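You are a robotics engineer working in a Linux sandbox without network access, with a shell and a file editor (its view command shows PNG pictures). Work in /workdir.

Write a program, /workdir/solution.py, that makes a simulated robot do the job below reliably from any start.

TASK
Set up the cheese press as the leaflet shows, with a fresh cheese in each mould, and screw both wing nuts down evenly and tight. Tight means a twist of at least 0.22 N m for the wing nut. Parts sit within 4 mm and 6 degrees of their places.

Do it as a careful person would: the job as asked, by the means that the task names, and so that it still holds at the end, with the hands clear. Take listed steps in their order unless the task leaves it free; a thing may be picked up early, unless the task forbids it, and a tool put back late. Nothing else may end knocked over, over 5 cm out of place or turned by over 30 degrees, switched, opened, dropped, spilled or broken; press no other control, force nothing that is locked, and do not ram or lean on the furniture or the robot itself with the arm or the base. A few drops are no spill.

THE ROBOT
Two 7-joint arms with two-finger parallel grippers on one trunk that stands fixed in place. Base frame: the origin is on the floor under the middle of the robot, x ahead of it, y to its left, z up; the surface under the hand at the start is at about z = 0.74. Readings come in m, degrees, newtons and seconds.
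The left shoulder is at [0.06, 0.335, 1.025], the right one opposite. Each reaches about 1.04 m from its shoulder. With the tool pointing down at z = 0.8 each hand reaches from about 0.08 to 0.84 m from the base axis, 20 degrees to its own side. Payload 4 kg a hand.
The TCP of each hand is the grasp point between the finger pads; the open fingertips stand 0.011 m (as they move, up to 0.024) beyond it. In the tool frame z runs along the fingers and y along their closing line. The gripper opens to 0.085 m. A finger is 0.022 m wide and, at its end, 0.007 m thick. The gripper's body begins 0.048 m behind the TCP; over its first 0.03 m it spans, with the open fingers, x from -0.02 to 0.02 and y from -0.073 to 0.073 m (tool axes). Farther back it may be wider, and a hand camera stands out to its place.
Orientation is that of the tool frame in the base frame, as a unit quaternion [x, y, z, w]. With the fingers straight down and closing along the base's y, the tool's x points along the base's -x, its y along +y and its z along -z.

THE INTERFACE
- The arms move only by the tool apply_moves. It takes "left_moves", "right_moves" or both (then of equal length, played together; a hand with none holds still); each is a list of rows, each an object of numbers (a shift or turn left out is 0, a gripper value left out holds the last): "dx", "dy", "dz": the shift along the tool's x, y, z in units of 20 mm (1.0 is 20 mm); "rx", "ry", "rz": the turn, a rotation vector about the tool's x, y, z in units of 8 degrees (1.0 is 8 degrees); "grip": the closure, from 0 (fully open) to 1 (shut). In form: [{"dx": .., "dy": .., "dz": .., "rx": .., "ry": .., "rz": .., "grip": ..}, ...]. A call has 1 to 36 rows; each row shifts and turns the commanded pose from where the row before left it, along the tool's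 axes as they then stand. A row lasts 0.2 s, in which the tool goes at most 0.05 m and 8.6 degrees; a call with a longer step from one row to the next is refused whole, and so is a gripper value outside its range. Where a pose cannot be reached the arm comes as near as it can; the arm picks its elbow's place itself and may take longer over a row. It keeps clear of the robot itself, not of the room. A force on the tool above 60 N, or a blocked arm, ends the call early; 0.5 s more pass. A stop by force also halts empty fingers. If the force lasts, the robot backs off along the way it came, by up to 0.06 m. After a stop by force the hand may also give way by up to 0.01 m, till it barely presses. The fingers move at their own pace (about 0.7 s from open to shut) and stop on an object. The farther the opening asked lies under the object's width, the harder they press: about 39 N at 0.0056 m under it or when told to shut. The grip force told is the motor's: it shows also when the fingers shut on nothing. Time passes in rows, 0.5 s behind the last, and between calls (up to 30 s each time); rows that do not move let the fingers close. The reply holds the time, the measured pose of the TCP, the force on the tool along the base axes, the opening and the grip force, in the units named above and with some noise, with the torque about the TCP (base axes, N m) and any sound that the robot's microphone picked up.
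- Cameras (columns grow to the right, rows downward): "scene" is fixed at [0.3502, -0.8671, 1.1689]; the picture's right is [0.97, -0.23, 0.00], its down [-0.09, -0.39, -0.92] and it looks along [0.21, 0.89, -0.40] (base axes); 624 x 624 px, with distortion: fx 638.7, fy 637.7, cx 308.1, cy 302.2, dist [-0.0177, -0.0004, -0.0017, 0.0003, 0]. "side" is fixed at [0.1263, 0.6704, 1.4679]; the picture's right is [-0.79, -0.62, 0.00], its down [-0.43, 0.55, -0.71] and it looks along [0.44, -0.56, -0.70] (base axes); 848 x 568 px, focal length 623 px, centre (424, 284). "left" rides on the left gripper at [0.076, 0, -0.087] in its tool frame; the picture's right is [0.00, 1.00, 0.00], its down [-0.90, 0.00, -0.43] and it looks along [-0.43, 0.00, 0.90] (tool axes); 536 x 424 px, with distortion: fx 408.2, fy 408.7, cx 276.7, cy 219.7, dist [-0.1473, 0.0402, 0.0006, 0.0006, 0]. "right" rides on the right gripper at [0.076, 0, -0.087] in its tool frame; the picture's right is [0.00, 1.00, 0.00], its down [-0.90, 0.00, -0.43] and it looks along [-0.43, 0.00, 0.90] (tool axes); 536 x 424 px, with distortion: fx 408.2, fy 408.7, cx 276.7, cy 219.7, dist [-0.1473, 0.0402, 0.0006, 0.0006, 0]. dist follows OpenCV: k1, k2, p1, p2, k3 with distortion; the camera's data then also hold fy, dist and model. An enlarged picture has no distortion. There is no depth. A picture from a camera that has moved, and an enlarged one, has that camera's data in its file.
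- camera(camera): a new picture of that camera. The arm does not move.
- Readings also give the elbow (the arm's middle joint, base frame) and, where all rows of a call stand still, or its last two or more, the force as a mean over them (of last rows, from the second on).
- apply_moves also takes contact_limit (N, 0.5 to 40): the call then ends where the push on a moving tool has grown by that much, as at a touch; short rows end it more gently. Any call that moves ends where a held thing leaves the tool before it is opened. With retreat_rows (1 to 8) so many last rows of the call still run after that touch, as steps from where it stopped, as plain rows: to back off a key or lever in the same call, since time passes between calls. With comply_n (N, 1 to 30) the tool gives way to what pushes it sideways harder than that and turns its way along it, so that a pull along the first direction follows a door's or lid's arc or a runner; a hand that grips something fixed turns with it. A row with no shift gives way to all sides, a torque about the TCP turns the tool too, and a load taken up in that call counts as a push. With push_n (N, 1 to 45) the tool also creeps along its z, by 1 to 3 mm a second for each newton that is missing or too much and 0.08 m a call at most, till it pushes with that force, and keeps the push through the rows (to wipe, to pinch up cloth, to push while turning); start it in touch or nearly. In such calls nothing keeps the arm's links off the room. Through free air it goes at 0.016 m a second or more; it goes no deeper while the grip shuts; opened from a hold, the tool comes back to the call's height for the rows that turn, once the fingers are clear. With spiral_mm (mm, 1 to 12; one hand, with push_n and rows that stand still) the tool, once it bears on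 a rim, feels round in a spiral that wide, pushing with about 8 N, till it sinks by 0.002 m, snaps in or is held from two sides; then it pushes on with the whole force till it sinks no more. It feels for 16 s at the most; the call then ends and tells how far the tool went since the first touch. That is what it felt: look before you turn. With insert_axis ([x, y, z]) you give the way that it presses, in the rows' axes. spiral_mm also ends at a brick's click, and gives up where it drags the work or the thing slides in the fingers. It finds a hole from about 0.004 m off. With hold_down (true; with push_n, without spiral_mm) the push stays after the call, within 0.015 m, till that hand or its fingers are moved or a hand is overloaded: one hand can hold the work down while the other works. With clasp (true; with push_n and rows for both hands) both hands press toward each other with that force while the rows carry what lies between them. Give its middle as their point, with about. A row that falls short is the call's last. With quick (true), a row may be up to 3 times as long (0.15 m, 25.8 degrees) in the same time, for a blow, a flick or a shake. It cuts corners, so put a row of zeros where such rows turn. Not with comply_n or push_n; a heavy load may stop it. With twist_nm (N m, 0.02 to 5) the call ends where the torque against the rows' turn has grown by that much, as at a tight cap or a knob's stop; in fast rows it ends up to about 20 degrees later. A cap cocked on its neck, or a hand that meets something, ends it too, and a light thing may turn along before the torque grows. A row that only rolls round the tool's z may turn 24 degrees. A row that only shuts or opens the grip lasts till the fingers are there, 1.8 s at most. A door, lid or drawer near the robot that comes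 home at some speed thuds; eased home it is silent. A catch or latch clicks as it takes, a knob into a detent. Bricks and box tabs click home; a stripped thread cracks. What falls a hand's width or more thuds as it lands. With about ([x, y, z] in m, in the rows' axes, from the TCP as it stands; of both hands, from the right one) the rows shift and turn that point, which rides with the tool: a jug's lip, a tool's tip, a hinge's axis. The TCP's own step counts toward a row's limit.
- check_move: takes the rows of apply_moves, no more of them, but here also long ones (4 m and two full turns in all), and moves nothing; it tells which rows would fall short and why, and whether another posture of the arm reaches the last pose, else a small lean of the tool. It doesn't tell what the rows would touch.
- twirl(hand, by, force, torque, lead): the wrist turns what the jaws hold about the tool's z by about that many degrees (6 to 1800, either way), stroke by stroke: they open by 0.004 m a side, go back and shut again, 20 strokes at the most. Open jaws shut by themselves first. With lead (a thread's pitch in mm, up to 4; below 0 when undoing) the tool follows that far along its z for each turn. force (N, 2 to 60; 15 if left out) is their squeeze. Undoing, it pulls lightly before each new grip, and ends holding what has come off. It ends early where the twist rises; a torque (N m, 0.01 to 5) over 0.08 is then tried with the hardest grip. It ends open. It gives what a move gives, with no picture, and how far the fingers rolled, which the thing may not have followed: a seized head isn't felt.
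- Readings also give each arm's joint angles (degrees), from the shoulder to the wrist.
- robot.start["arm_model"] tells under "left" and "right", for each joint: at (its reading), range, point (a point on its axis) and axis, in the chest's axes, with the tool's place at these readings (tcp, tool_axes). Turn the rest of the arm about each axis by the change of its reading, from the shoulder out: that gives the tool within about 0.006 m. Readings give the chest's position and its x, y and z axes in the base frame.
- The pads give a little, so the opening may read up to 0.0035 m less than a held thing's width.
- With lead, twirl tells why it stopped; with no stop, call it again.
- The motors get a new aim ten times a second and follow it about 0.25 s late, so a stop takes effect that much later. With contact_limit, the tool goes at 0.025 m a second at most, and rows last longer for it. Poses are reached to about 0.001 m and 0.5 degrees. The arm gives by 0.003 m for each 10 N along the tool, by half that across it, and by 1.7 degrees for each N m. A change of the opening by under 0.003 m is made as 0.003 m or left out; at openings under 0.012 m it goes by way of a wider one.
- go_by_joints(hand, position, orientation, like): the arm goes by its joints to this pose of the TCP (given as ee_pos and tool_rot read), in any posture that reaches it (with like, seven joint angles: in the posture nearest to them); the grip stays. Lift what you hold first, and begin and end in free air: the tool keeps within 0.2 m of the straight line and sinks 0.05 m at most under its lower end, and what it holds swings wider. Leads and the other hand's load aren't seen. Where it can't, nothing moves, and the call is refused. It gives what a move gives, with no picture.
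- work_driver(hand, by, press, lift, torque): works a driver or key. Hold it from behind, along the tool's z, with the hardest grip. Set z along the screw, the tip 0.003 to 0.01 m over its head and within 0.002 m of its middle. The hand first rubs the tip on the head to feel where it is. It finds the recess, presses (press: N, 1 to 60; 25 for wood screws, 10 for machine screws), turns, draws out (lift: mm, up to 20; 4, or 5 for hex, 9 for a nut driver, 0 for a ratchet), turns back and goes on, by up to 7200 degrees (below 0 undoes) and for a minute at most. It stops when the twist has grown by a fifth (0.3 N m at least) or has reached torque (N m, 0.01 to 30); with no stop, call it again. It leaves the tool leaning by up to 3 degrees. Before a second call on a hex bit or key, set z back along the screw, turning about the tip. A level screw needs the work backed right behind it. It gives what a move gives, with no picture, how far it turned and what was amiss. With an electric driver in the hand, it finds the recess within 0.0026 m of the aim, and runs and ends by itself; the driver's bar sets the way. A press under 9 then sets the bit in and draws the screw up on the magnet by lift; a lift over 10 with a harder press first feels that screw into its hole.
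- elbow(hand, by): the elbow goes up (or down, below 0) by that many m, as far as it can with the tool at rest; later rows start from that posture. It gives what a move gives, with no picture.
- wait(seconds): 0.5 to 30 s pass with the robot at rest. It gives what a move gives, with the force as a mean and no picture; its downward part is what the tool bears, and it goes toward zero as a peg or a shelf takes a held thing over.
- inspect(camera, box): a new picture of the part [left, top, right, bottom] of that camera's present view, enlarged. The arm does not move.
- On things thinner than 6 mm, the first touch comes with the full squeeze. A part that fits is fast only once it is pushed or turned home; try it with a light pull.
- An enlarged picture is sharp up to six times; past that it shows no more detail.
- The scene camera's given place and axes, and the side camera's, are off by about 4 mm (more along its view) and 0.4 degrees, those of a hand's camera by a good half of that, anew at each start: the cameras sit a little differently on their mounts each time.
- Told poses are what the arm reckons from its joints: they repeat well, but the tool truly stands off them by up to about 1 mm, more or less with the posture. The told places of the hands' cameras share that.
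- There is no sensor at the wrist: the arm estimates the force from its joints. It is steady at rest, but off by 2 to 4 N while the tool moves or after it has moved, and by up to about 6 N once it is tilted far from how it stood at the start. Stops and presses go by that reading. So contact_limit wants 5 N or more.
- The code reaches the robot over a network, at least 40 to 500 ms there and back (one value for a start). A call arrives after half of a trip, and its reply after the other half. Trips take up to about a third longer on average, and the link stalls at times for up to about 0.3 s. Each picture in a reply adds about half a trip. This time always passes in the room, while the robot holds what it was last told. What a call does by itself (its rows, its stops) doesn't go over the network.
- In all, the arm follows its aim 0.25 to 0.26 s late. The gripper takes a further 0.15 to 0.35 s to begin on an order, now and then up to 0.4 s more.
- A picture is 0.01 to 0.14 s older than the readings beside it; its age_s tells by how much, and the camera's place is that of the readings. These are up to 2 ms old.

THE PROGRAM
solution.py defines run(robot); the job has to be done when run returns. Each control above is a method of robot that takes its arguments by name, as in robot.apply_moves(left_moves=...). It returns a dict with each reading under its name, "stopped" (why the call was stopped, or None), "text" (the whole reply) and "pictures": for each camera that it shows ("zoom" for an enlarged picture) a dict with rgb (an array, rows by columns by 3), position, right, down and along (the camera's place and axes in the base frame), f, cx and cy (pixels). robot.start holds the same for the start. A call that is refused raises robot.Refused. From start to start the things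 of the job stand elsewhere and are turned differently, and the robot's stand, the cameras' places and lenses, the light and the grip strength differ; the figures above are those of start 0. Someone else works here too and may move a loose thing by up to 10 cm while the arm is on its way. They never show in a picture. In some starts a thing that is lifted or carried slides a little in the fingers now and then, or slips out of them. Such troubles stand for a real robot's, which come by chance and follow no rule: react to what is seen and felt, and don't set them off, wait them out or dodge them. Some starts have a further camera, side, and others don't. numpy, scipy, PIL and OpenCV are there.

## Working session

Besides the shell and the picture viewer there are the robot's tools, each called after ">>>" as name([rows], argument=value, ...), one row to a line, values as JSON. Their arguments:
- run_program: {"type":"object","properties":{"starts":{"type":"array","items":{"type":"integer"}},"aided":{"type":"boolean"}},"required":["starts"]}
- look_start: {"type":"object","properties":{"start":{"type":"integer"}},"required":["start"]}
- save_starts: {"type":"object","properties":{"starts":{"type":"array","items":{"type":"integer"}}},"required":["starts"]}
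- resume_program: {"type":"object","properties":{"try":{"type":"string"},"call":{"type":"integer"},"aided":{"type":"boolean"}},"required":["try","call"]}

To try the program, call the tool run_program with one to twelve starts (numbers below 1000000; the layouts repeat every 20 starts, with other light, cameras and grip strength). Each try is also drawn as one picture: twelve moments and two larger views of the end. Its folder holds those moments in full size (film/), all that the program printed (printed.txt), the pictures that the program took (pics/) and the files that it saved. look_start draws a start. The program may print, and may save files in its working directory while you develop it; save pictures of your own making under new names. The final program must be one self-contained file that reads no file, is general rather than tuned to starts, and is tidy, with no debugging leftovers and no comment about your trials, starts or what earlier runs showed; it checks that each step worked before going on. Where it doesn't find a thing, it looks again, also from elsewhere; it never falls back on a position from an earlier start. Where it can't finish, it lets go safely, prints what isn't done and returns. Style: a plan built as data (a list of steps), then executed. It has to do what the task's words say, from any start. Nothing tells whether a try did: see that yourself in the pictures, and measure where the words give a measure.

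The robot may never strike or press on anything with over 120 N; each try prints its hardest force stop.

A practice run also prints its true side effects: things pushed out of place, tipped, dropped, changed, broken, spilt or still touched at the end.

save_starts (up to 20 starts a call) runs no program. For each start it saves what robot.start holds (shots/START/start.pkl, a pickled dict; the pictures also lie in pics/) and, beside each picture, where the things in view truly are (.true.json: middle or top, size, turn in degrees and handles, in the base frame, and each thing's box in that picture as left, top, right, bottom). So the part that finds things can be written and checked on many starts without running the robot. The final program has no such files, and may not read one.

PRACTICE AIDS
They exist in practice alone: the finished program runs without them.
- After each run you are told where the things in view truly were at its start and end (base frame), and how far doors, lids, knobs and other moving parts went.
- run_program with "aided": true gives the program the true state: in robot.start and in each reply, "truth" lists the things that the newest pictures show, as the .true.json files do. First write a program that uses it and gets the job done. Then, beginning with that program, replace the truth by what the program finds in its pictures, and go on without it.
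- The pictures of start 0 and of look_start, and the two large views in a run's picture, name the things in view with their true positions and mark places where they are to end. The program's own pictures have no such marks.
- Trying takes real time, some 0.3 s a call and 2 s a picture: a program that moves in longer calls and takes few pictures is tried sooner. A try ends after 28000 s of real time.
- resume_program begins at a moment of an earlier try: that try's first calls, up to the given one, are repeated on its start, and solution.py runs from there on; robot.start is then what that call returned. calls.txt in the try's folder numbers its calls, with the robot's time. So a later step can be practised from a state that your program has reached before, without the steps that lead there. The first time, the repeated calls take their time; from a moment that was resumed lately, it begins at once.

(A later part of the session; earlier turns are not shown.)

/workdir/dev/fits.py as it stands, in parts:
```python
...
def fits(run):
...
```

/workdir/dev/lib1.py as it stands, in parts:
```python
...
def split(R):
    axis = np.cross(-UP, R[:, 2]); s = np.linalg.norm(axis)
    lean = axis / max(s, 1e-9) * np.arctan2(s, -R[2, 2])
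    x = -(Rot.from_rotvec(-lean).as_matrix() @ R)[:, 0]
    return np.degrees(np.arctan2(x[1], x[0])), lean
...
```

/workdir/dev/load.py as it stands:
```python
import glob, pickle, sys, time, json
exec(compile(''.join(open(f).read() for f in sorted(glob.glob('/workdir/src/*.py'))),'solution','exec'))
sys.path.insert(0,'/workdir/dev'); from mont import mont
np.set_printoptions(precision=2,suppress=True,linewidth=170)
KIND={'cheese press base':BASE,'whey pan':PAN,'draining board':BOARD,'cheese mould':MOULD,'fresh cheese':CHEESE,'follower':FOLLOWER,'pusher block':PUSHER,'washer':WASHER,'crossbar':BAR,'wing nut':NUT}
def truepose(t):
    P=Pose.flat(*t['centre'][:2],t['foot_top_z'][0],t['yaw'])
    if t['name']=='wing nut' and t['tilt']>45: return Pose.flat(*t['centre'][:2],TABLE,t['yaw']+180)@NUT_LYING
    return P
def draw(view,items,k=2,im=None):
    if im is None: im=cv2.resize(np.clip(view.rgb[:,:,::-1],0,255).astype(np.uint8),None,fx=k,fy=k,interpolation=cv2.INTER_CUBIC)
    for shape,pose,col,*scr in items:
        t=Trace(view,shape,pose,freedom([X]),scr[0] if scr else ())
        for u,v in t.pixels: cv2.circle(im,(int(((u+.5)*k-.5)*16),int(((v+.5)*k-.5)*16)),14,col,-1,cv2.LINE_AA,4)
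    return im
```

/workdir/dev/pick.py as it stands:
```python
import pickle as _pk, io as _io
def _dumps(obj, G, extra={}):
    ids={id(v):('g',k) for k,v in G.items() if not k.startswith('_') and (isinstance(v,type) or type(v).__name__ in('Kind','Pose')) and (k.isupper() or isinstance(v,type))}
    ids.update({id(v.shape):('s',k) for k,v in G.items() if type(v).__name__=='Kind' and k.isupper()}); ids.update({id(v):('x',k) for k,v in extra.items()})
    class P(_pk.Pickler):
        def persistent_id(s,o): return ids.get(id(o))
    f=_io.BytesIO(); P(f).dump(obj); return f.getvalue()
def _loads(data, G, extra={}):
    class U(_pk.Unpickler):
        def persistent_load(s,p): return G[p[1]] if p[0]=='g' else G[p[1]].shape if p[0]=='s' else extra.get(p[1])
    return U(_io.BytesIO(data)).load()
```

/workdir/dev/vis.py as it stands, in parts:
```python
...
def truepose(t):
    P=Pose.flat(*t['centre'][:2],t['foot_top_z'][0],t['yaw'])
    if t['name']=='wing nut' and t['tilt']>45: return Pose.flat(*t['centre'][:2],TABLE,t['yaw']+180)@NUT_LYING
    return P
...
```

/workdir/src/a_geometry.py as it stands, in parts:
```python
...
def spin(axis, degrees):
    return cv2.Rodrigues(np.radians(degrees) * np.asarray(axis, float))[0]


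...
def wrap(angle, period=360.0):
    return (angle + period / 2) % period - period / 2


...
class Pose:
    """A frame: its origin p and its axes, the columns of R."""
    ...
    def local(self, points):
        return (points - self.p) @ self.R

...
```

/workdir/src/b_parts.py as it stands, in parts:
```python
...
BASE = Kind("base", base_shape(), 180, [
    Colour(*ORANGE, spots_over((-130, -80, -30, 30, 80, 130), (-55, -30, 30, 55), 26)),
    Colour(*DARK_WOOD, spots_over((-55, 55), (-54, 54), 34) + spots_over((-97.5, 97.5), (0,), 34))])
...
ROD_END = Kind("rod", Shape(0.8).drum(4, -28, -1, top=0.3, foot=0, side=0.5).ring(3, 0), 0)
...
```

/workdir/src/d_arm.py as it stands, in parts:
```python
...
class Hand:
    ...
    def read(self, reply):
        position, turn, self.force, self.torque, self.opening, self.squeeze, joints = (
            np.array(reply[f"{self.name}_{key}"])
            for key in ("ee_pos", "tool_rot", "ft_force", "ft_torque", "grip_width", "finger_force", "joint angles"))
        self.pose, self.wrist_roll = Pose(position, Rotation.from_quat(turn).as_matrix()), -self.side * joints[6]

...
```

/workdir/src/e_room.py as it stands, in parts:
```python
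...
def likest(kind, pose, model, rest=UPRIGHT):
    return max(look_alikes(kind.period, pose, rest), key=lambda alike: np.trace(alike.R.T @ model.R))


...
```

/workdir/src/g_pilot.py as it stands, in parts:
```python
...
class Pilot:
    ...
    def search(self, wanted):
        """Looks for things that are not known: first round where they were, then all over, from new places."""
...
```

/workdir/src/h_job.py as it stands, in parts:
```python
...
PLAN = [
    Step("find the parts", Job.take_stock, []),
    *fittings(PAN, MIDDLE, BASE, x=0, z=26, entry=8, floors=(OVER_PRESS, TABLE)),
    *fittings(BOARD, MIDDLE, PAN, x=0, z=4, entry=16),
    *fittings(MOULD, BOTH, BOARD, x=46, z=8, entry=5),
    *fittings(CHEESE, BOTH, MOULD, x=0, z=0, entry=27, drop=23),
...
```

```bash
cd /workdir; cat dev/c1.py; cat dev/c2.py; cat dev/c4.py; cat dev/fits.py; cat dev/footer.py; cat dev/build.py; ls runs | tail -30
```

```text
import pickle, numpy as np, cv2, glob
np.set_printoptions(precision=2,suppress=True,linewidth=160)
def proj(pic,P):
    d=P-pic['position']; x=d@pic['right']; y=d@pic['down']; z=d@pic['along']; x=x/z;y=y/z
    k1,k2=pic['dist'][:2]; r=x*x+y*y; s=1+k1*r+k2*r*r
    return np.stack([pic['f']*x*s+pic['cx'],pic['fy']*y*s+pic['cy']],-1)
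spots={'cheese press base':[(0,0,.766),(.04,.02,.766),(-.04,-.02,.766)],'whey pan':[(0,0,.744),(.05,0,.744)],'draining board':[(.046,.005,.748),(-.046,.005,.748),(0,.03,.748)],
'cheese mould':[(0,0,.76)],'fresh cheese':[(0,0,.784)],'follower':[(.017,0,.752),(-.017,0,.752),(0,.017,.752),(0,-.017,.752)],'pusher block':[(.014,0,.77),(-.014,0,.77),(0,.014,.77),(0,-.014,.77)],
'washer':[(.009,0,.761),(-.009,0,.761),(0,.009,.761)],'crossbar':[(0,0,.76),(.07,0,.76),(-.07,0,.76)],'wing nut':[(.016,-.002,.7515),(-.016,-.002,.7515)]}
out={k:[] for k in spots}; tabs=[]; spread=[]
for f in sorted(glob.glob('runs/010_start*/log.pkl')):
    log,truth=pickle.load(open(f,'rb'))
    for e in log:
        if e['tag']!='survey': continue
        pic=e['pic']; im=np.log(cv2.GaussianBlur(pic['rgb'].astype(np.float32),(0,0),1)+8)
        F=np.stack([im.mean(2),im[...,0]-im[...,1],im[...,1]-im[...,2]],-1)
        A=F[:280].reshape(-1,3); m=(A[:,1]>0.08)&(A[:,1]<0.38)&(A[:,2]>0.12)&(A[:,2]<0.55)&(A[:,0]>3.9)
        tab=np.median(A[m],0); tabs.append(np.r_[tab,m.mean()]); spread.append(A[m].std(0))
        for t in truth:
            c,s=np.cos(np.radians(t['yaw'])),np.sin(np.radians(t['yaw']))
            P=np.array([[t['centre'][0]+c*x-s*y,t['centre'][1]+s*x+c*y,z] for x,y,z in spots[t['name']]]); uv=proj(pic,P)
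            if (uv[:,0]>5).all() and (uv[:,0]<530).all() and (uv[:,1]>5).all() and (uv[:,1]<270).all():
                out[t['name']].append(np.median(F[uv[:,1].astype(int),uv[:,0].astype(int)],0)-tab)
tabs=np.array(tabs); print('table',np.percentile(tabs,[0,5,50,95,100],axis=0).T, np.median(spread,0))
for k,v in out.items():
    v=np.array(v); print(f'{k:18s}',len(v),*np.percentile(v,[3,50,97],axis=0).T)
exec(open('/workdir/dev/fits.py').read())
import re
ALL=[]
for run in sys.argv[1:]:
    F=fits(run); B=[d['truth'] for d in F if d['kind'] is BASE and d['truth']]
    states=sorted(glob.glob(f'/workdir/runs/{run}/state_*.pkl'),key=lambda f:int(f.split('_')[-1][:-4]))
    log=open(f'/workdir/runs/{run}/log.txt').read().split('\n'); out=[]; n=None; k=0
    for a,l in zip(log,log[1:]):
        m=re.search(r'#(\d+) locate',l)
        if m and 'check_hold' in a: n=int(m[1])
        m=re.search(r'DONE (\d+)',l)
        if m and 2<=int(m[1])<=10:
            i=int(m[1]); d=max([d for d in F if d['n']==n and d['who']=='locate'],key=lambda d:d['fit'].quality); v=viewof(d); seat=PLAN[i].details[0]; side=seat.side
            _,job=_loads(open(states[i-1],'rb').read(),globals()); room=job.room; base=room.base
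            sup=room.part(seat.support,side); room.place(sup,d['fit'].pose)
            f=fit([v],BASE.shape,base.pose,on_table(BASE,UPRIGHT,.005,2),room.screens(base))
            tb=likest(BASE,truepose(B[-1]),base.pose); ts=likest(sup.kind,truepose(d['truth']),sup.pose)
            meas=(sup.pose(np.array(seat.at))-f.pose(side*.046*X))[:2]*1000; true=(ts(np.array(seat.at))-tb(side*.046*X))[:2]*1000
            out.append('%s q%.2f d%.1f (%.1f %.1f|%.1f %.1f)'%(seat.kind.name[:3],f.quality,f.doubt*1000,*meas,*true)); ALL.append(meas-true)
    print(run[9:],*out,flush=True)
print(np.std(ALL,0),np.abs(ALL).max(0))
exec(open('/workdir/dev/fits.py').read())
def pan(outer=(182,94),inner=(178,90),top=19,floor=3,w=(1,.6,.6),foot=.3):
    shape = Shape(4).prism(rectangle(182, 94), 1, 3, top=0, foot=foot)
    for side in (-1, 1):
        shape.prism(rectangle(182, 2, (0, side * 46)), 3, top, top=0, foot=0)
        shape.prism(rectangle(2, 90, (side * 90, 0)), 3, top, top=0, foot=0)
    return shape.loop(rectangle(*outer), top,w[0]).loop(rectangle(*inner), top, w[1]).loop(rectangle(178,90), floor, w[2])
cases=[]
for run in sorted(r.split('/')[-1] for r in glob.glob('/workdir/runs/034*')):
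    F=fits(run); i=[i for i,d in enumerate(F) if d['kind'] is BOARD and d['who']=='check_hold'][0]; d=[d for d in F[i:] if d['kind'] is PAN][0]
    B=[x['truth'] for x in F if x['kind'] is BASE and x['truth']]
    cases.append((run,d,viewof(d),B[-1]))
if __name__=='__main__':
  for name,shape in dict(now=pan(),w111=pan(w=(1,1,1)),w110=pan(w=(1,1,0)),w1_5_0=pan(w=(1,.5,0)),top20=pan(top=20),thin=pan(inner=(179,91)),thick=pan(inner=(177,89)),top195=pan(top=19.5,inner=(179,91),w=(1,1,.5))).items():
    out=[];q=[]
    for run,d,v,b in cases:
        f=fit([v],shape,d['guess'],d['free'],d['screens']); out.append('%.1f,%.1f'%tuple((f.pose.p-d['truth']['centre'])[:2]*1000)); q.append(f.quality)
    print(name,'%.3f'%np.mean(q),*out,flush=True)
  out=[]
  for run,d,v,b in cases:
    bp=[p for s,p in d['screens'] if s is BASE.shape][0]; scr=[(s,p) for s,p in d['screens'] if s not in (BASE.shape,ROD_END.shape)]+[(PAN.shape,d['guess'])]
    f=fit([v],BASE.shape,bp,on_table(BASE,UPRIGHT,.005,3),scr); out.append('%.1f,%.1f(%.2f)'%(*(f.pose.p-b['centre'])[:2]*1000,f.quality))
  print('base',*out)
exec(open('/workdir/dev/load.py').read()); exec(open('/workdir/dev/pick.py').read())
from PIL import Image
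def fits(run):
    f=open(f'/workdir/runs/{run}/fits.pkl','rb'); out=[]
    files=[x for x in sorted(glob.glob(f'/workdir/runs/{run}/pics/*.png'),key=lambda x:int(x.split('/')[-1].split('_')[0])) if '/000_' not in x]
    metas=[json.load(open(x[:-4]+'.json')) for x in files]
    while True:
        try: d=_loads(pickle.load(f),globals())
        except EOFError: break
        d['n']=d['pic'][0]; d['run']=run; d['file']=next((x for x,j in zip(files,metas) if list(j['position'])==list(d['pic'][2]['position']) and j['age_s']==d['pic'][2]['age_s'] and list(j['along'])==list(d['pic'][2]['along'])),None)
        k=[k for k in list(KIND.values())+[ROD_END] if k.shape is d['shape']]; d['kind']=k[0] if k else None; out.append(d)
    return out
def viewof(d):
    pic=dict(d['pic'][2],rgb=np.array(Image.open(d['file']).convert('RGB')))
    return View(pic,d['camera'],d['vscreens'])
def crop(d,items,half=60,k=6,at=None,both=True):
    v=viewof(d); c=v.project(d['fit'].pose(d['shape'].bounds.mean(0)) if at is None else at).astype(int).clip(half,v.size-half)
    raw=np.array(Image.open(d['file']).convert('RGB'))[:,:,::-1]; raw=cv2.resize(raw,None,fx=k,fy=k,interpolation=cv2.INTER_CUBIC)
    im=draw(v,items,k,raw.copy()); s=np.s_[(c[1]-half)*k:(c[1]+half)*k,(c[0]-half)*k:(c[0]+half)*k]
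    return [raw[s],im[s]] if both else [im[s]]


# ================= development footer =================
import sys as _sys, time as _time, traceback as _tb, os as _os
_NAME={BASE:'cheese press base',PAN:'whey pan',BOARD:'draining board',MOULD:'cheese mould',CHEESE:'fresh cheese',FOLLOWER:'follower',PUSHER:'pusher block',WASHER:'washer',BAR:'crossbar',NUT:'wing nut',ROD_END:'cheese press base'}
class _D: since=0; guard=170; n=-1; calls=0; truth=[]; clock=0; log=None; fits=None; pic=None
def _say(*a): print(_D.calls,'%.0fs'%_D.clock,*a,file=_D.log,flush=True)
def _f(v,k=1000,n=1): return '('+' '.join('%.*f'%(n,x*k) for x in np.atleast_1d(v))+')'
class _Robot:
    def __init__(s,r): s.r,s.start,s.Refused=r,r.start,r.Refused
    def __getattr__(s,name):
        def call(**kw):
            _D.calls+=1; _D.since+=1
            if _D.since>_D.guard: _say('GUARD'); print('GUARD'); raise _Stop
            try: r=getattr(s.r,name)(**kw)
            except s.Refused as e: _say('REFUSED',e); raise
            _D.clock=r.get('clock',_D.clock); _D.reply=r
            if 'truth' in r: _D.truth=r['truth']
            if r.get('pictures') and name!='apply_moves': k,p=list(r['pictures'].items())[0]; _D.n+=1; _D.pic=(_D.n,k,{a:b for a,b in p.items() if a!='rgb'})
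            if r.get('stopped'):
                h='left' if 'left_moves' in kw else 'right'; _say('   stop',r['stopped'][:95].replace('the force on the tool changed by as much as was asked','CONTACT').split(';')[0],'F',r[h+'_ft_force'],'Tz',r[h+'_ft_torque'][2])
            for k in r:
                if any(w in k for w in('sound','hear','micro')): _say('   SOUND',k,r[k])
            return r
        return call
def _err(kind,pose):
    T=[t for t in _D.truth if t['name']==_NAME.get(kind)]
    if not T: return '',None
    if kind is ROD_END:
        t=T[0]; c=min((Pose.flat(*t['centre'][:2],TABLE,t['yaw'])(np.array([s*ROD,0,ROD_TOP])) for s in(-1,1)),key=lambda c:norm(c-pose.p)); return 'err'+_f(pose.p-c),t
    c=pose(kind.shape.bounds.mean(0)); t=min(T,key=lambda t:norm(c-t['centre'])); yaw=bearing(pose.R[:,2])+90 if pose.tilt>60 else pose.yaw
    return 'err'+_f(c-t['centre'])+(' dyaw %.1f'%wrap(yaw-t['yaw'],180) if kind.period else '')+' tilt %.1f/%d'%(pose.tilt,t['tilt']),t
_fit=fit
def fit(views,shape,guess,free,screens=()):
    F=_fit(views,shape,guess,free,screens); who=_sys._getframe(1).f_code.co_name; kind=[k for k in _NAME if k.shape is shape]
    if who not in('take_stock','whereabouts'):
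        e,t=_err(kind[0],F.pose) if kind else ('',None)
        _say('  ','#%d'%_D.n,who,kind[0].name if kind else 'pads','q %.2f seen %.2f doubt %.2f dist %.0f'%(F.quality,F.seen,F.doubt*1000,norm(views[0].camera.p-guess.p)*1000),'moved',_f(F.pose.p-guess.p),_f(turn_of(F.pose.R@guess.R.T),1),e)
        _pk.dump(_dumps(dict(who=who,pic=_D.pic,camera=views[0].camera,vscreens=views[0].screens,shape=shape,guess=guess,free=free,screens=list(screens),fit=F,truth=t),globals()),_D.fits); _D.fits.flush()
    return F
def _wrap(cls,name,before=None,after=None):
    f=getattr(cls,name)
    def g(s,*a,**k):
        if before: before(s,*a,**k)
        r=f(s,*a,**k)
        if after: after(s,r,*a,**k)
        return r
    setattr(cls,name,g)
def _tool(t): y,l=yaw_and_lean(t.R); return '%s yaw %.0f lean %.0f'%(_f(t.p,1000,0),y,norm(l))
_wrap(Job,'pick_up',lambda s,c:_say(' pick',c.thing.kind.name,c.hand.name,'cost %.1f'%c.cost,_tool(c.pick@c.grip.tool),'->',_tool(resting_pose(c.goal,c.grip.tool.inverse())),'fine' if c.goal.fine else 'table'),lambda s,r,c:_say('   held' if r else '   replan',c.hand.opening,c.hand.squeeze))
_wrap(Hand,'feel',None,lambda s,r,g,*a:_say('   feel off',_f(s.pose.p-g.p),'rot',_f(turn_of(s.pose.R@g.R.T),1),'F',s.force))
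_wrap(Job,'stroke',None,lambda s,r,nut,*a:_say(' stroke y %.0f'%(nut.pose.p[1]*1000),_f(a,1),'z %.2f'%(nut.pose.p[2]*1000),'twist %.2f'%r,_err(NUT,nut.pose)[0]))
_wrap(Job,'recover',lambda s,t:_say('TROUBLE',type(t).__name__,t))
_wrap(Room,'take_stock',None,lambda s,r,views,wanted,*a:_say(' stock',*['%s:%s'%(t.kind.name[:6],_err(t.kind,t.pose)[0][3:].split(')')[0]+')' if t.pose else 'NONE') for t in wanted]))
def _save(job,r,step,*a):
    if step in PLAN:
        i=PLAN.index(step); _D.since=0; _D.guard=250 if i>14 else 170; _say('DONE',i,step.words,'cpu %.0f'%_time.process_time()); open('state_%d.pkl'%_D.calls,'wb').write(_dumps((i+1,job),globals(),{'robot':job.hands[0].robot}))
        if i>=_STOP: raise _Stop
class _Stop(Exception): pass
_wrap(Job,'perform',None,_save)
_run=run
def run(robot):
    global Job,PLAN
    np.set_printoptions(precision=1,suppress=True); _D.log=open('log.txt','w'); _D.fits=open('fits.pkl','wb'); robot=_Robot(robot)
    try:
        if _RESUME and robot.start['clock']>1:
            import zlib,base64; _D.calls,blob=_RESUME[min(_RESUME,key=lambda c:abs(c-robot.start['clock']))]; _D.truth=robot.start.get('truth',[])
            first,job=_loads(zlib.decompress(base64.b64decode(blob)),globals(),{'robot':robot}); setbacks=(Trouble,robot.Refused)
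            for step in PLAN[first:]: job.perform(step,setbacks)
        else: _run(robot)
    except _Stop: pass
    except Exception: _say(_tb.format_exc()); print(_tb.format_exc()[-900:])
_wrap(View,'__init__',lambda s,picture,*a:setattr(s,'picture',picture))
def _stray(s,r,views,thing,*a):
    T=[t for t in _D.truth if t['name']==_NAME.get(thing.kind) and not any(o.kind is thing.kind and o is not thing and norm(o.middle-t['centre'])<.012 for o in s.known())]; out=[]
    for f in r:
        c=f.pose(thing.kind.shape.middle)
        if len(out)<3 and all(norm(c-o[0])>.01 or abs(f.pose.tilt-o[1].pose.tilt)>20 for o in out): out.append((c,f))
    _say(' stray',len(views),thing.kind.name,'truly',*['%s tilt %d'%(_f(np.array(t['centre']),1000,0),t['tilt']) for t in T],*['| %.2f e%.0f t%d%s'%(f.merit,1000*min([norm(c-t['centre']) for t in T],default=-.001),f.pose.tilt,'a'*f.awry) for c,f in out],'cpu %.0f'%(_time.process_time()-_D.t0))
    if len(views)<5: open('stray_%d.pkl'%_D.calls,'wb').write(_dumps((s,thing,[(v.picture,v.camera,v.screens) for v in views],a,T),globals()))
_wrap(Room,'whereabouts',lambda *a:setattr(_D,'t0',_time.process_time()),_stray)
_wrap(Job,'choose',lambda s,seat:any(t.awry or t.last_seen is not None and t.rest.tilt for t in s.room.loose(seat.kind)) and open('choose_%d.pkl'%_D.calls,'wb').write(_dumps((s,seat),globals(),{'robot':s.hands[0].robot})))
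_wrap(Hand,'settle_on',lambda s,aim,limits:_say('   short:',_D.reply['text'][-300:].replace('\n',' ')) if norm(s.pose.p-aim.p)>.006 and not limits else None)
import sys, glob, base64, zlib
src=''.join(open(f).read() for f in sorted(glob.glob('/workdir/src/*.py')))
a=dict(x.split('=') for x in sys.argv[1:] if '=' in x)
if 'final' not in sys.argv:
    resume={}
    for item in filter(None,a.get('resume','').split(',')):
        run,call=item.split(':'); line=[l for l in open(f'/workdir/runs/{run}/calls.txt') if l.split()[0]==call][0]
        resume[float(line.split()[1])]=(int(call),base64.b64encode(zlib.compress(open(f'/workdir/runs/{run}/state_{call}.pkl','rb').read())))
    src+='\n'+open('/workdir/dev/pick.py').read()+open('/workdir/dev/footer.py').read()+'_STOP=%s\n_RESUME=%r\n'%(a.get('stop',99),resume)
    if 'extra' in a: src+=open(a['extra']).read()
compile(src,'s','exec'); open('/workdir/solution.py','w').write(src)
030_start7
030_start8
031_start0
031_start1
032_start20
032_start21
032_start24
032_start25
032_start28
032_start31
032_start34
032_start36
033_start11
033_start14
033_start16
033_start4
033_start5
033_start8
034_start0
034_start1
034_start12
034_start13
034_start14
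034_start15
034_start17
034_start18
034_start19
034_start4
034_start6
034_start9
```

```bash
cd /workdir; ls runs/034_start19 | grep -v state_; ls runs/034_start19/film; cat dev/c3.py; tail -5 runs/034_start19/calls.txt | cut -c1-300; cat runs/034_start19/printed.txt; grep -n "DONE\|TROUBLE" runs/034_start19/log.txt
```

```text
calls.txt
choose_45.pkl
film
film.png
fits.pkl
log.txt
pics
printed.txt
solution.py
stray_41.pkl
stray_45.pkl
00_0s.png
01_42s.png
02_101s.png
03_164s.png
04_237s.png
05_300s.png
06_416s.png
07_522s.png
08_729s.png
09_1011s.png
10_1132s.png
11_1264s.png
exec(open('/workdir/dev/fits.py').read())
ims=[]
for run in sys.argv[1:]:
    F=fits(run); i=[i for i,d in enumerate(F) if d['kind'] is BOARD and d['who']=='check_hold'][0]; d=[d for d in F[i:] if d['kind'] is PAN][0]
    v=viewof(d); raw=cv2.resize(np.array(Image.open(d['file']).convert('RGB'))[:,:,::-1],None,fx=1.5,fy=1.5,interpolation=cv2.INTER_CUBIC)
    ims.append(np.hstack([raw,draw(v,[(PAN.shape,d['fit'].pose,(0,255,0),d['screens'])],1.5,raw.copy())]))
cv2.imwrite('/workdir/dev/m1.png',np.vstack(ims))
522 1248.8 s apply_moves
523 1258.2 s apply_moves
524 1259.5 s apply_moves
525 1260.4 s apply_moves
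526 1263.5 s apply_moves
fit the whey pan: the whey pan is not where it was
twist at the nuts: 0.26 N m, 0.28 N m
twist at the nuts: 0.65 N m, 0.53 N m
The press is set up and both wing nuts are tight.
6:28 49s DONE 0 find the parts cpu 33
10:35 95s TROUBLE Missing the whey pan is not where it was
35:62 160s DONE 1 fit the whey pan cpu 44
53:79 190s DONE 2 fit the draining board cpu 47
68:94 219s DONE 3 fit the right mould cpu 49
82:109 248s DONE 4 fit the left mould cpu 50
99:125 276s DONE 5 fit the right cheese cpu 52
116:141 304s DONE 6 fit the left cheese cpu 54
130:155 327s DONE 7 fit the right follower cpu 55
144:169 355s DONE 8 fit the left follower cpu 57
161:188 392s DONE 9 fit the right pusher block cpu 58
178:206 427s DONE 10 fit the left pusher block cpu 60
198:224 464s DONE 11 fit the crossbar cpu 62
213:239 491s DONE 12 fit the right washer cpu 64
228:255 525s DONE 13 fit the left washer cpu 65
250:285 595s DONE 14 fit the right wing nut cpu 69
273:314 660s DONE 15 fit the left wing nut cpu 72
304:374 829s DONE 16 run the right wing nut down cpu 74
335:434 994s DONE 17 run the left wing nut down cpu 77
371:497 1188s DONE 18 draw both nuts snug cpu 80
391:525 1260s DONE 19 tighten both nuts cpu 81
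392:526 1264s DONE 20 take the hands away cpu 81
```

```bash
cd /workdir; sed -n '/DONE 0/,/DONE 4/p' runs/034_start19/log.txt | cut -c1-200
```

```text
28 49s DONE 0 find the parts cpu 33
28 49s  pick whey pan left cost 0.3 (390 137 771) yaw 90 lean 0 -> (558 40 797) yaw 88 lean 0 fine
31 86s    #12 locate whey pan q 0.64 seen 0.58 doubt 0.16 dist 197 moved (-1.0 -2.0 0.0) (0.0 0.0 0.2) err(-0.0 0.4 0.0) dyaw -0.5 tilt 0.0/0
32 91s    feel off (0.3 0.4 -1.1) rot (0.1 0.1 -0.3) F [ 0.3 -1.5  1.1]
35 95s TROUBLE Missing the whey pan is not where it was
41 105s  stray 3 whey pan truly (373 152 750) tilt 0 | 0.71 e2 t0 | 0.40 e28 t0 | 0.37 e26 t0 cpu 4
45 120s  stray 2 whey pan truly (373 152 750) tilt 0 | 0.60 e1 t0a | 0.41 e25 t1a | 0.39 e33 t1a cpu 3
45 120s    #17 examine whey pan q 0.57 seen 1.42 doubt 0.30 dist 176 moved (-0.0 0.0 -0.2) (0.2 -0.1 -0.1) err(-0.3 0.4 -1.3) dyaw -0.6 tilt 0.8/0
45 120s    #17 examine whey pan q 0.58 seen 1.42 doubt 0.30 dist 176 moved (-0.0 0.0 -0.0) (0.0 0.0 -0.0) err(-0.3 0.4 -1.3) dyaw -0.7 tilt 0.8/0
45 120s  pick whey pan left cost 0.6 (327 132 769) yaw 90 lean 1 -> (466 43 797) yaw 88 lean 0 fine
47 129s    #18 examine whey pan q 0.70 seen 0.58 doubt 0.55 dist 200 moved (1.2 -0.3 0.8) (-0.1 0.6 0.2) err(1.0 0.2 -0.6) dyaw -0.4 tilt 0.4/0
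47 129s    #18 examine whey pan q 0.71 seen 0.62 doubt 0.50 dist 199 moved (0.1 0.0 -0.1) (0.1 -0.1 -0.0) err(1.1 0.2 -0.7) dyaw -0.5 tilt 0.5/0
48 134s    feel off (-0.0 0.4 -0.4) rot (-0.3 -0.0 -0.2) F [ 0.2 -1.   0.4]
51 138s    held 0.0027 30.4
53 143s    #19 check_hold whey pan q 0.63 seen 0.24 doubt 0.64 dist 153 moved (0.2 1.1 -0.1) (-0.7 0.0 -0.1) err(0.9 0.9 -0.7) dyaw 0.1 tilt 0.7/0
53 143s    #19 check_hold whey pan q 0.60 seen 0.26 doubt 0.77 dist 153 moved (0.1 2.7 -1.4) (3.4 -0.1 0.0) err(0.8 1.8 -2.0) dyaw 0.2 tilt 3.4/0
53 143s    #19 locate base q 0.52 seen 0.41 doubt 0.21 dist 308 moved (1.8 -0.8 0.0) (0.0 0.0 -0.2) err(2.3 0.9 0.5) dyaw -0.1 tilt 0.0/0
53 143s    #19 locate base q 0.52 seen 0.41 doubt 0.21 dist 308 moved (1.9 -0.8 0.0) (0.0 0.0 -0.2) err(2.3 0.9 0.5) dyaw -0.1 tilt 0.0/0
55 146s    #20 check_hold whey pan q 0.64 seen 0.23 doubt 0.64 dist 154 moved (0.0 -0.1 -0.1) (-0.2 0.0 -0.0) err(0.8 0.8 -1.3) dyaw 0.1 tilt 0.6/0
55 146s    #20 check_hold whey pan q 0.64 seen 0.23 doubt 0.77 dist 154 moved (0.0 -0.1 -0.0) (-0.3 0.0 -0.0) err(0.8 0.8 -1.3) dyaw 0.0 tilt 0.7/0
55 146s    #20 locate base q 0.53 seen 0.32 doubt 0.22 dist 300 moved (-0.4 -0.8 0.0) (0.0 0.0 -0.3) err(1.8 0.1 0.5) dyaw -0.5 tilt 0.0/0
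55 146s    #20 locate base q 0.55 seen 0.23 doubt 0.29 dist 300 moved (-0.1 7.7 0.0) (0.0 0.0 0.1) err(2.1 8.5 0.5) dyaw 0.0 tilt 0.0/0
55 146s    #20 locate base q 0.49 seen 0.72 doubt 0.16 dist 307 moved (0.3 0.7 0.0) (0.0 0.0 0.5) err(2.2 0.8 0.5) dyaw 0.1 tilt 0.0/0
57 156s    feel off (-0.0 0.2 0.9) rot (-0.1 -0.2 0.0) F [-0.1  0.  -1.1]
58 156s    #21 check_hold whey pan q 0.69 seen 0.23 doubt 0.65 dist 154 moved (-0.4 -0.1 0.4) (-0.1 0.0 -0.2) err(0.2 0.5 -0.4) dyaw -0.1 tilt 0.4/0
58 156s    #21 check_hold whey pan q 0.71 seen 0.24 doubt 0.80 dist 154 moved (-0.3 -0.2 0.3) (-0.1 0.0 -0.3) err(0.4 0.5 -0.5) dyaw -0.3 tilt 0.4/0
62 160s    #22 examine whey pan q 0.67 seen 0.46 doubt 1.23 dist 177 moved (-0.1 -0.9 -17.5) (-0.1 2.0 -0.1) err(0.1 1.0 -17.5) dyaw -0.1 tilt 2.0/0
62 160s    #22 examine whey pan q 0.63 seen 0.54 doubt 0.17 dist 177 moved (0.6 -0.4 0.0) (0.0 0.0 -0.0) err(0.4 1.4 0.0) dyaw -0.1 tilt 0.0/0
62 160s    #22 locate whey pan q 0.63 seen 0.54 doubt 0.17 dist 177 moved (0.6 -0.4 0.0) (0.0 0.0 -0.0) err(0.4 1.4 0.0) dyaw -0.1 tilt 0.0/0
62 160s DONE 1 fit the whey pan cpu 44
62 160s  pick draining board left cost 0.1 (369 -40 781) yaw 150 lean 0 -> (514 60 811) yaw 148 lean 0 fine
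64 164s    #23 locate draining board q 0.51 seen 0.75 doubt 0.13 dist 183 moved (1.5 0.7 0.0) (0.0 0.0 0.1) err(0.8 0.7 -0.5) dyaw -0.1 tilt 0.0/0
64 164s    #23 locate draining board q 0.51 seen 0.74 doubt 0.13 dist 183 moved (1.5 0.7 0.0) (0.0 0.0 0.0) err(0.8 0.6 -0.5) dyaw -0.2 tilt 0.0/0
65 169s    feel off (0.6 0.3 0.1) rot (-0.1 0.0 0.0) F [ 1.1 -0.2  1. ]
68 173s    held 0.0133 35.1
70 176s    #24 check_hold draining board q 0.45 seen 0.56 doubt 0.27 dist 144 moved (-0.3 0.6 -0.8) (0.1 0.2 -4.1) err(0.8 0.1 -1.3) dyaw 0.5 tilt 0.1/0
70 176s    #24 check_hold draining board q 0.60 seen 0.54 doubt 0.28 dist 144 moved (-0.9 0.7 -0.6) (0.6 0.8 -4.8) err(0.3 -0.0 -1.2) dyaw -0.2 tilt 0.8/0
70 176s    #24 locate whey pan q 0.63 seen 0.29 doubt 0.25 dist 160 moved (-0.7 0.0 0.0) (0.0 0.0 0.1) err(-0.2 1.5 0.0) dyaw -0.0 tilt 0.0/0
72 182s    feel off (0.3 0.4 0.2) rot (-0.0 0.1 -0.1) F [ 1.5 -0.5 -0.5]
73 182s    #25 check_hold draining board q 0.68 seen 0.54 doubt 0.23 dist 145 moved (0.2 0.0 0.0) (-0.0 -0.1 0.0) err(0.9 0.9 -1.6) dyaw -0.2 tilt 0.1/1
73 182s    #25 check_hold draining board q 0.68 seen 0.54 doubt 0.23 dist 145 moved (0.2 0.0 0.0) (-0.1 -0.1 0.0) err(0.9 0.9 -1.6) dyaw -0.2 tilt 0.1/1
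74 185s    feel off (-0.1 0.3 0.3) rot (-0.0 0.1 -0.1) F [ 0.7 -1.5 -0.6]
75 185s    #26 check_hold draining board q 0.62 seen 0.49 doubt 0.29 dist 145 moved (-0.2 0.1 0.1) (-0.1 -0.1 -0.3) err(0.5 0.8 -1.8) dyaw -0.5 tilt 0.2/1
75 185s    #26 check_hold draining board q 0.62 seen 0.49 doubt 0.30 dist 145 moved (-0.2 0.1 0.1) (-0.1 -0.2 -0.3) err(0.5 0.8 -1.8) dyaw -0.5 tilt 0.3/1
79 190s    #27 examine draining board q 0.54 seen 0.69 doubt 0.34 dist 172 moved (0.5 0.6 -1.4) (0.9 1.6 -0.4) err(0.5 1.1 -1.9) dyaw -0.9 tilt 1.8/0
79 190s    #27 examine draining board q 0.56 seen 0.62 doubt 0.14 dist 172 moved (1.4 0.2 0.0) (0.0 0.0 -0.1) err(1.0 0.9 -0.5) dyaw -0.5 tilt 0.0/0
79 190s    #27 locate draining board q 0.56 seen 0.62 doubt 0.14 dist 172 moved (1.4 0.1 0.0) (0.0 0.0 -0.2) err(1.0 0.9 -0.5) dyaw -0.6 tilt 0.0/0
79 190s DONE 2 fit the draining board cpu 47
79 190s  pick mould left cost 0.1 (640 269 784) yaw 180 lean 0 -> (513 15 822) yaw 117 lean 0 fine
81 193s    #28 locate mould q 0.72 seen 0.97 doubt 0.10 dist 178 moved (-0.8 -0.6 0.0) (0.0 0.0 0.0) err(1.0 0.3 0.0) tilt 0.0/0
82 197s    feel off (-0.6 0.6 -0.1) rot (0.0 0.2 0.0) F [ 1.2 -0.5  1.3]
85 202s    held 0.0588 34.6
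87 208s    #29 check_hold mould q 0.78 seen 0.80 doubt 0.23 dist 146 moved (-0.4 0.7 -0.4) (-0.2 -0.1 -0.0) err(0.3 -0.1 -0.3) tilt 0.5/0
87 208s    #29 check_hold mould q 0.78 seen 0.80 doubt 0.23 dist 146 moved (-0.4 0.8 -0.4) (-0.2 -0.1 -0.0) err(0.2 -0.0 -0.3) tilt 0.5/0
87 208s    #29 locate draining board q 0.54 seen 0.42 doubt 0.17 dist 180 moved (-0.0 -0.7 0.0) (0.0 0.0 -0.4) err(1.0 0.3 -0.5) dyaw -1.0 tilt 0.0/0
87 208s    #29 locate draining board q 0.54 seen 0.43 doubt 0.17 dist 180 moved (-0.0 -0.6 0.0) (0.0 0.0 -0.4) err(1.0 0.3 -0.5) dyaw -1.0 tilt 0.0/0
89 214s    feel off (0.6 0.1 0.6) rot (-0.1 0.1 0.0) F [ 0.5 -0.9  2.2]
90 214s    #30 check_hold mould q 0.76 seen 0.76 doubt 0.27 dist 147 moved (0.1 -0.2 0.0) (-0.2 -0.1 -0.0) err(0.6 0.1 -0.2) tilt 0.3/0
90 214s    #30 check_hold mould q 0.75 seen 0.75 doubt 0.28 dist 147 moved (0.1 -0.1 0.0) (-0.2 -0.1 -0.0) err(0.5 0.1 -0.2) tilt 0.3/0
94 219s    #31 examine mould q 0.71 seen 0.97 doubt 0.32 dist 172 moved (0.4 0.1 -0.5) (-0.2 -0.3 -0.0) err(0.4 0.4 -0.5) tilt 0.4/0
94 219s    #31 examine mould q 0.63 seen 0.97 doubt 0.11 dist 172 moved (0.3 -0.1 0.0) (0.0 0.0 0.0) err(0.5 0.1 0.0) tilt 0.0/0
94 219s    #31 locate mould q 0.63 seen 0.97 doubt 0.11 dist 172 moved (0.3 -0.1 0.0) (0.0 0.0 0.0) err(0.5 0.1 0.0) tilt 0.0/0
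94 219s DONE 3 fit the right mould cpu 49
94 219s  pick mould left cost 0.8 (336 339 785) yaw 180 lean 10 -> (518 105 823) yaw 132 lean 10 fine
96 224s    #32 locate mould q 0.76 seen 0.96 doubt 0.10 dist 174 moved (-0.9 -2.2 0.0) (0.0 0.0 0.0) err(0.5 0.1 0.0) tilt 0.0/0
97 228s    feel off (-0.2 -0.4 0.1) rot (0.4 -0.1 0.1) F [ 0.8 -0.6  0.6]
100 232s    held 0.06 34.6
102 237s    #33 check_hold mould q 0.82 seen 0.88 doubt 0.22 dist 144 moved (0.3 -0.3 -0.4) (0.4 0.3 0.0) err(0.7 -0.2 -0.3) tilt 0.3/1
102 237s    #33 check_hold mould q 0.82 seen 0.88 doubt 0.23 dist 144 moved (0.3 -0.3 -0.4) (0.4 0.4 0.0) err(0.7 -0.2 -0.4) tilt 0.3/1
102 237s    #33 locate draining board q 0.57 seen 0.37 doubt 0.25 dist 143 moved (-0.5 0.4 0.0) (0.0 0.0 0.3) err(0.4 0.7 -0.5) dyaw -0.6 tilt 0.0/0
104 243s    feel off (0.5 -0.2 0.5) rot (0.1 -0.1 0.0) F [-1.2 -0.6  1. ]
105 243s    #34 check_hold mould q 0.81 seen 0.82 doubt 0.26 dist 144 moved (0.1 -0.1 0.0) (-0.1 -0.1 -0.0) err(0.8 0.6 -0.5) tilt 0.4/0
105 243s    #34 check_hold mould q 0.81 seen 0.82 doubt 0.28 dist 144 moved (0.1 -0.1 0.0) (-0.1 -0.1 -0.0) err(0.8 0.6 -0.5) tilt 0.4/0
109 248s    #35 examine mould q 0.76 seen 0.94 doubt 0.32 dist 169 moved (0.4 0.2 -0.3) (-0.1 -0.3 0.0) err(0.5 0.7 -0.3) tilt 0.3/0
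109 248s    #35 examine mould q 0.70 seen 0.94 doubt 0.11 dist 169 moved (0.4 0.1 0.0) (0.0 0.0 0.0) err(0.6 0.6 0.0) tilt 0.0/0
109 248s    #35 locate mould q 0.70 seen 0.94 doubt 0.11 dist 169 moved (0.4 0.1 0.0) (0.0 0.0 0.0) err(0.6 0.6 0.0) tilt 0.0/0
109 248s DONE 4 fit the left mould cpu 50
```

```bash
cd /workdir; cat > dev/eo.py <<'EOF'
exec(open('/workdir/dev/fits.py').read())
import re
def rawfits(run):
    f=open(f'/workdir/runs/{run}/fits.pkl','rb'); out=[]
    while True:
        try: d=_loads(pickle.load(f),globals())
        except EOFError: break
        k=[k for k in list(KIND.values())+[ROD_END] if k.shape is d['shape']]; d['kind']=k[0] if k else None; d['n']=d['pic'][0]; out.append(d)
    return out
runs=sorted(r.split('/')[-1] for a in sys.argv[1:] for r in glob.glob(f'/workdir/runs/{a}*'))
for run in runs:
    F=rawfits(run); log=open(f'/workdir/runs/{run}/log.txt').read().split('\n'); out=[]; n=None
    for l in log:
        m=re.search(r'#(\d+) ',l)
        if m: n=int(m[1])
        m=re.search(r'DONE (\d+)',l)
        if m and 1<=int(m[1])<=10:
            i=int(m[1]); seat=PLAN[i].details[0]
            B=[d for d in F if d['kind'] is BASE and d['truth']]; b=min(B,key=lambda d:abs(d['n']-n))['truth']
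            tb=likest(BASE,truepose(b),Pose(R=spin(Z,90)))
            t=[d for d in F if d['n']==n and d['kind'] is seat.kind][-1]['truth']
            off=(tb.local(np.array(t['centre']))-seat.side*.046*X)[:2]*1000
            out.append('%s(%4.1f %4.1f)'%(seat.kind.name[:3],*off)+('%4.1f'%wrap(t['yaw']-b['yaw'],180) if seat.kind.period else ''))
    print(run[9:].rjust(3),*out)
EOF
python dev/eo.py 034 030
```

```text
  0 whe(-0.0 -1.0) 0.0 dra(-1.0 -2.0) 1.0 mou(-0.1 -3.2)
  1 whe(-0.0 -1.0) 0.0 dra(-0.0 -1.0) 1.0 mou(-1.1 -2.4) mou( 1.0 -1.6) che(-1.2 -4.4) che(-0.0 -1.6) fol(-1.1 -3.4) fol(-1.1 -2.6) pus(-1.1 -3.4) pus(-0.1 -3.6)
 10 whe(-1.0 -1.0) 0.0 dra(-2.0 -0.1) 0.0 mou(-2.0 -0.7) mou(-2.0 -0.5) che(-3.0 -0.7) che(-3.0 -0.5) fol(-3.0 -0.7) fol(-3.0 -0.5) pus(-2.0 -0.7) pus(-1.9 -1.5)
 11 whe( 0.0  0.0) 0.0 dra( 0.0  1.0)-1.0 mou( 0.0  1.8) mou( 0.0  1.2) che( 0.0  1.8) che( 0.0  1.2) fol( 0.0  1.8) fol( 0.0  1.2) pus( 1.0  1.8) pus(-1.0  0.2)
 14 whe(-1.0  0.0) 0.0 dra(-2.0  0.1) 1.0 mou(-1.0 -0.4)
 16 whe( 1.0  0.1) 0.0 dra( 1.9  1.2) 1.0 mou( 1.8  0.1) mou( 2.0  2.2) che( 1.8  0.1) che( 0.8  4.1) fol( 1.8  0.1) fol( 1.9  3.2) pus( 1.7  1.1) pus( 2.8  4.3)
  2 whe(-1.0 -0.1)-1.0 dra(-1.0 -0.1)-1.0 mou(-1.4  1.1) mou(-0.7 -0.3) che(-2.3 -0.0) che(-0.5 -2.3) fol(-1.4  1.1) fol(-0.6 -1.3) pus(-0.2 -0.8) pus( 0.6 -3.1)
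  3 whe(-0.7 -1.2) 0.0 dra( 0.2 -1.0) 0.0 mou(-0.1 -1.2) mou(-0.4 -1.0) che(-1.1 -1.4) che(-0.9 -3.2) fol(-1.1 -1.4) fol(-0.9 -3.2) pus( 1.4 -2.9) pus( 0.3 -3.9)
  4 whe( 0.0 -1.0) 0.0 dra( 0.0  0.0) 0.0 mou(-1.0  0.2) mou( 0.0 -0.2) che(-1.0  0.2) che(-2.0 -0.2) fol(-1.0  1.2) fol(-1.0 -0.2) pus(-0.0  1.2) pus(-2.0 -1.2)
  5 whe(-1.0 -0.0) 0.0 dra(-1.0 -0.0) 0.0 mou(-0.0 -0.6) mou( 0.0  0.6) che( 1.0 -0.6) che( 1.0  0.6) fol( 1.0 -0.6) fol( 1.0  0.6) pus( 1.0 -0.6) pus( 1.0  0.6)
  7 whe(-1.1 -0.9) 0.0 dra(-2.1 -1.9)-1.0 mou(-3.3 -2.6) mou(-3.0 -2.0) che(-3.4 -4.6) che(-3.1 -3.0) fol(-3.3 -2.6) fol(-3.1 -3.0) pus(-3.3 -2.6) pus(-3.2 -5.0)
  8 whe( 1.0  0.0) 0.0 dra( 0.0  0.0) 1.0 mou( 1.0 -0.8) mou( 1.0  0.8) che( 2.0 -1.8) che( 2.0  1.8) fol( 2.0 -0.8) fol( 2.0  0.8) pus( 1.0 -0.8) pus( 1.0  0.8)
  0 whe( 1.0 -1.0) 0.0 dra( 0.0  1.0) 1.0 mou( 1.0  0.8) mou( 0.0  1.2) che( 2.0 -0.2) che( 0.0  0.2) fol( 2.0 -0.2) fol( 1.0  0.2) pus( 1.0 -1.2) pus(-1.0 -0.8)
  1 whe(-2.0 -0.9) 0.0 dra(-1.0 -1.0) 2.0 mou(-2.1 -3.3) mou(-2.0 -0.5) che(-3.2 -4.3) che(-4.0  0.5) fol(-3.1 -3.3) fol(-3.0 -1.5) pus(-3.2 -4.3) pus(-2.0 -1.5)
 12 whe( 1.0 -1.0) 0.0 dra( 1.0  0.0) 1.0 mou( 1.0 -0.0) mou( 0.0  1.0) che(-1.0  2.0) che(-1.0  1.0) fol( 0.0  1.0) fol( 0.0  0.0) pus( 0.0 -1.0) pus( 0.0 -1.0)
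 13 whe(-1.0 -0.0) 0.0 dra(-0.0  1.0) 0.0 mou( 0.0  1.0) mou( 0.0  1.0) che( 0.0  1.0) che( 1.0  1.0) fol( 2.0  2.0) fol( 0.0  1.0) pus( 3.0  2.0) pus( 0.0  2.0)
 14 whe(-1.0  1.0) 0.0 dra(-1.9  3.1) 0.0 mou(-1.9  3.7) mou(-1.9  3.5) che(-0.9  2.6) che(-0.9  3.4) fol(-0.9  3.6) fol(-1.9  3.5) pus(-0.9  2.6) pus(-1.9  1.5)
 15 whe(-1.0 -0.0) 0.0 dra(-3.0  1.0) 1.0 mou(-2.0 -0.0) mou(-2.0  1.0) che(-2.0 -0.0) che(-2.0 -1.0) fol(-2.0 -0.0) fol(-2.0  1.0) pus(-3.0 -1.0) pus(-3.0  0.0)
 17 whe(-1.0 -0.0) 1.0 dra(-3.0 -0.1) 1.0 mou(-3.0 -0.9) mou(-3.0  0.8) che(-4.0 -0.9) che(-2.0  0.8) fol(-2.0 -0.8) fol(-2.0  0.8) pus(-3.0 -1.9) pus(-4.0 -0.3)
 18 whe( 0.0  0.0) 1.0 dra( 0.6 -1.3) 0.0 mou( 1.1 -1.5) mou( 0.2 -1.1) che( 0.8 -2.4) che( 1.4 -0.5) fol( 1.7 -2.7) fol( 1.1 -1.4) pus( 0.8 -2.4) pus(-1.1 -1.7)
 19 whe(-0.9 -2.0) 0.0 dra( 0.1 -2.0) 0.0 mou( 0.1 -2.6) mou( 0.1 -3.4) che( 0.1 -3.6) che( 0.2 -4.4) fol( 0.1 -3.6) fol( 0.2 -4.4) pus( 1.1 -3.6) pus(-0.8 -5.4)
  4 whe( 0.0  0.0) 0.0 dra(-0.0  1.0) 0.0 mou(-0.0  1.2) mou(-1.0  0.8) che(-1.0  1.2) che(-2.0  1.8) fol(-0.0  1.2) fol(-1.0  0.8) pus( 1.0  0.2) pus(-2.0 -0.2)
  6 whe( 0.0  0.0) 1.0 dra( 0.0  0.0) 0.0 mou( 1.3 -1.0) mou( 0.4 -1.3) che( 1.1 -2.0) che( 0.2 -2.3) fol( 1.3 -1.0) fol( 1.2 -2.4) pus( 2.1 -2.2) pus( 1.4 -1.4)
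  9 whe( 0.0  0.0) 0.0 dra( 0.1  1.0) 1.0 mou( 1.5 -1.6) mou( 0.4  0.3) che( 0.4 -2.5) che( 0.1 -1.6) fol( 1.5 -1.6) fol( 0.4  0.3) pus( 2.2 -3.7) pus( 1.1 -1.8)
```

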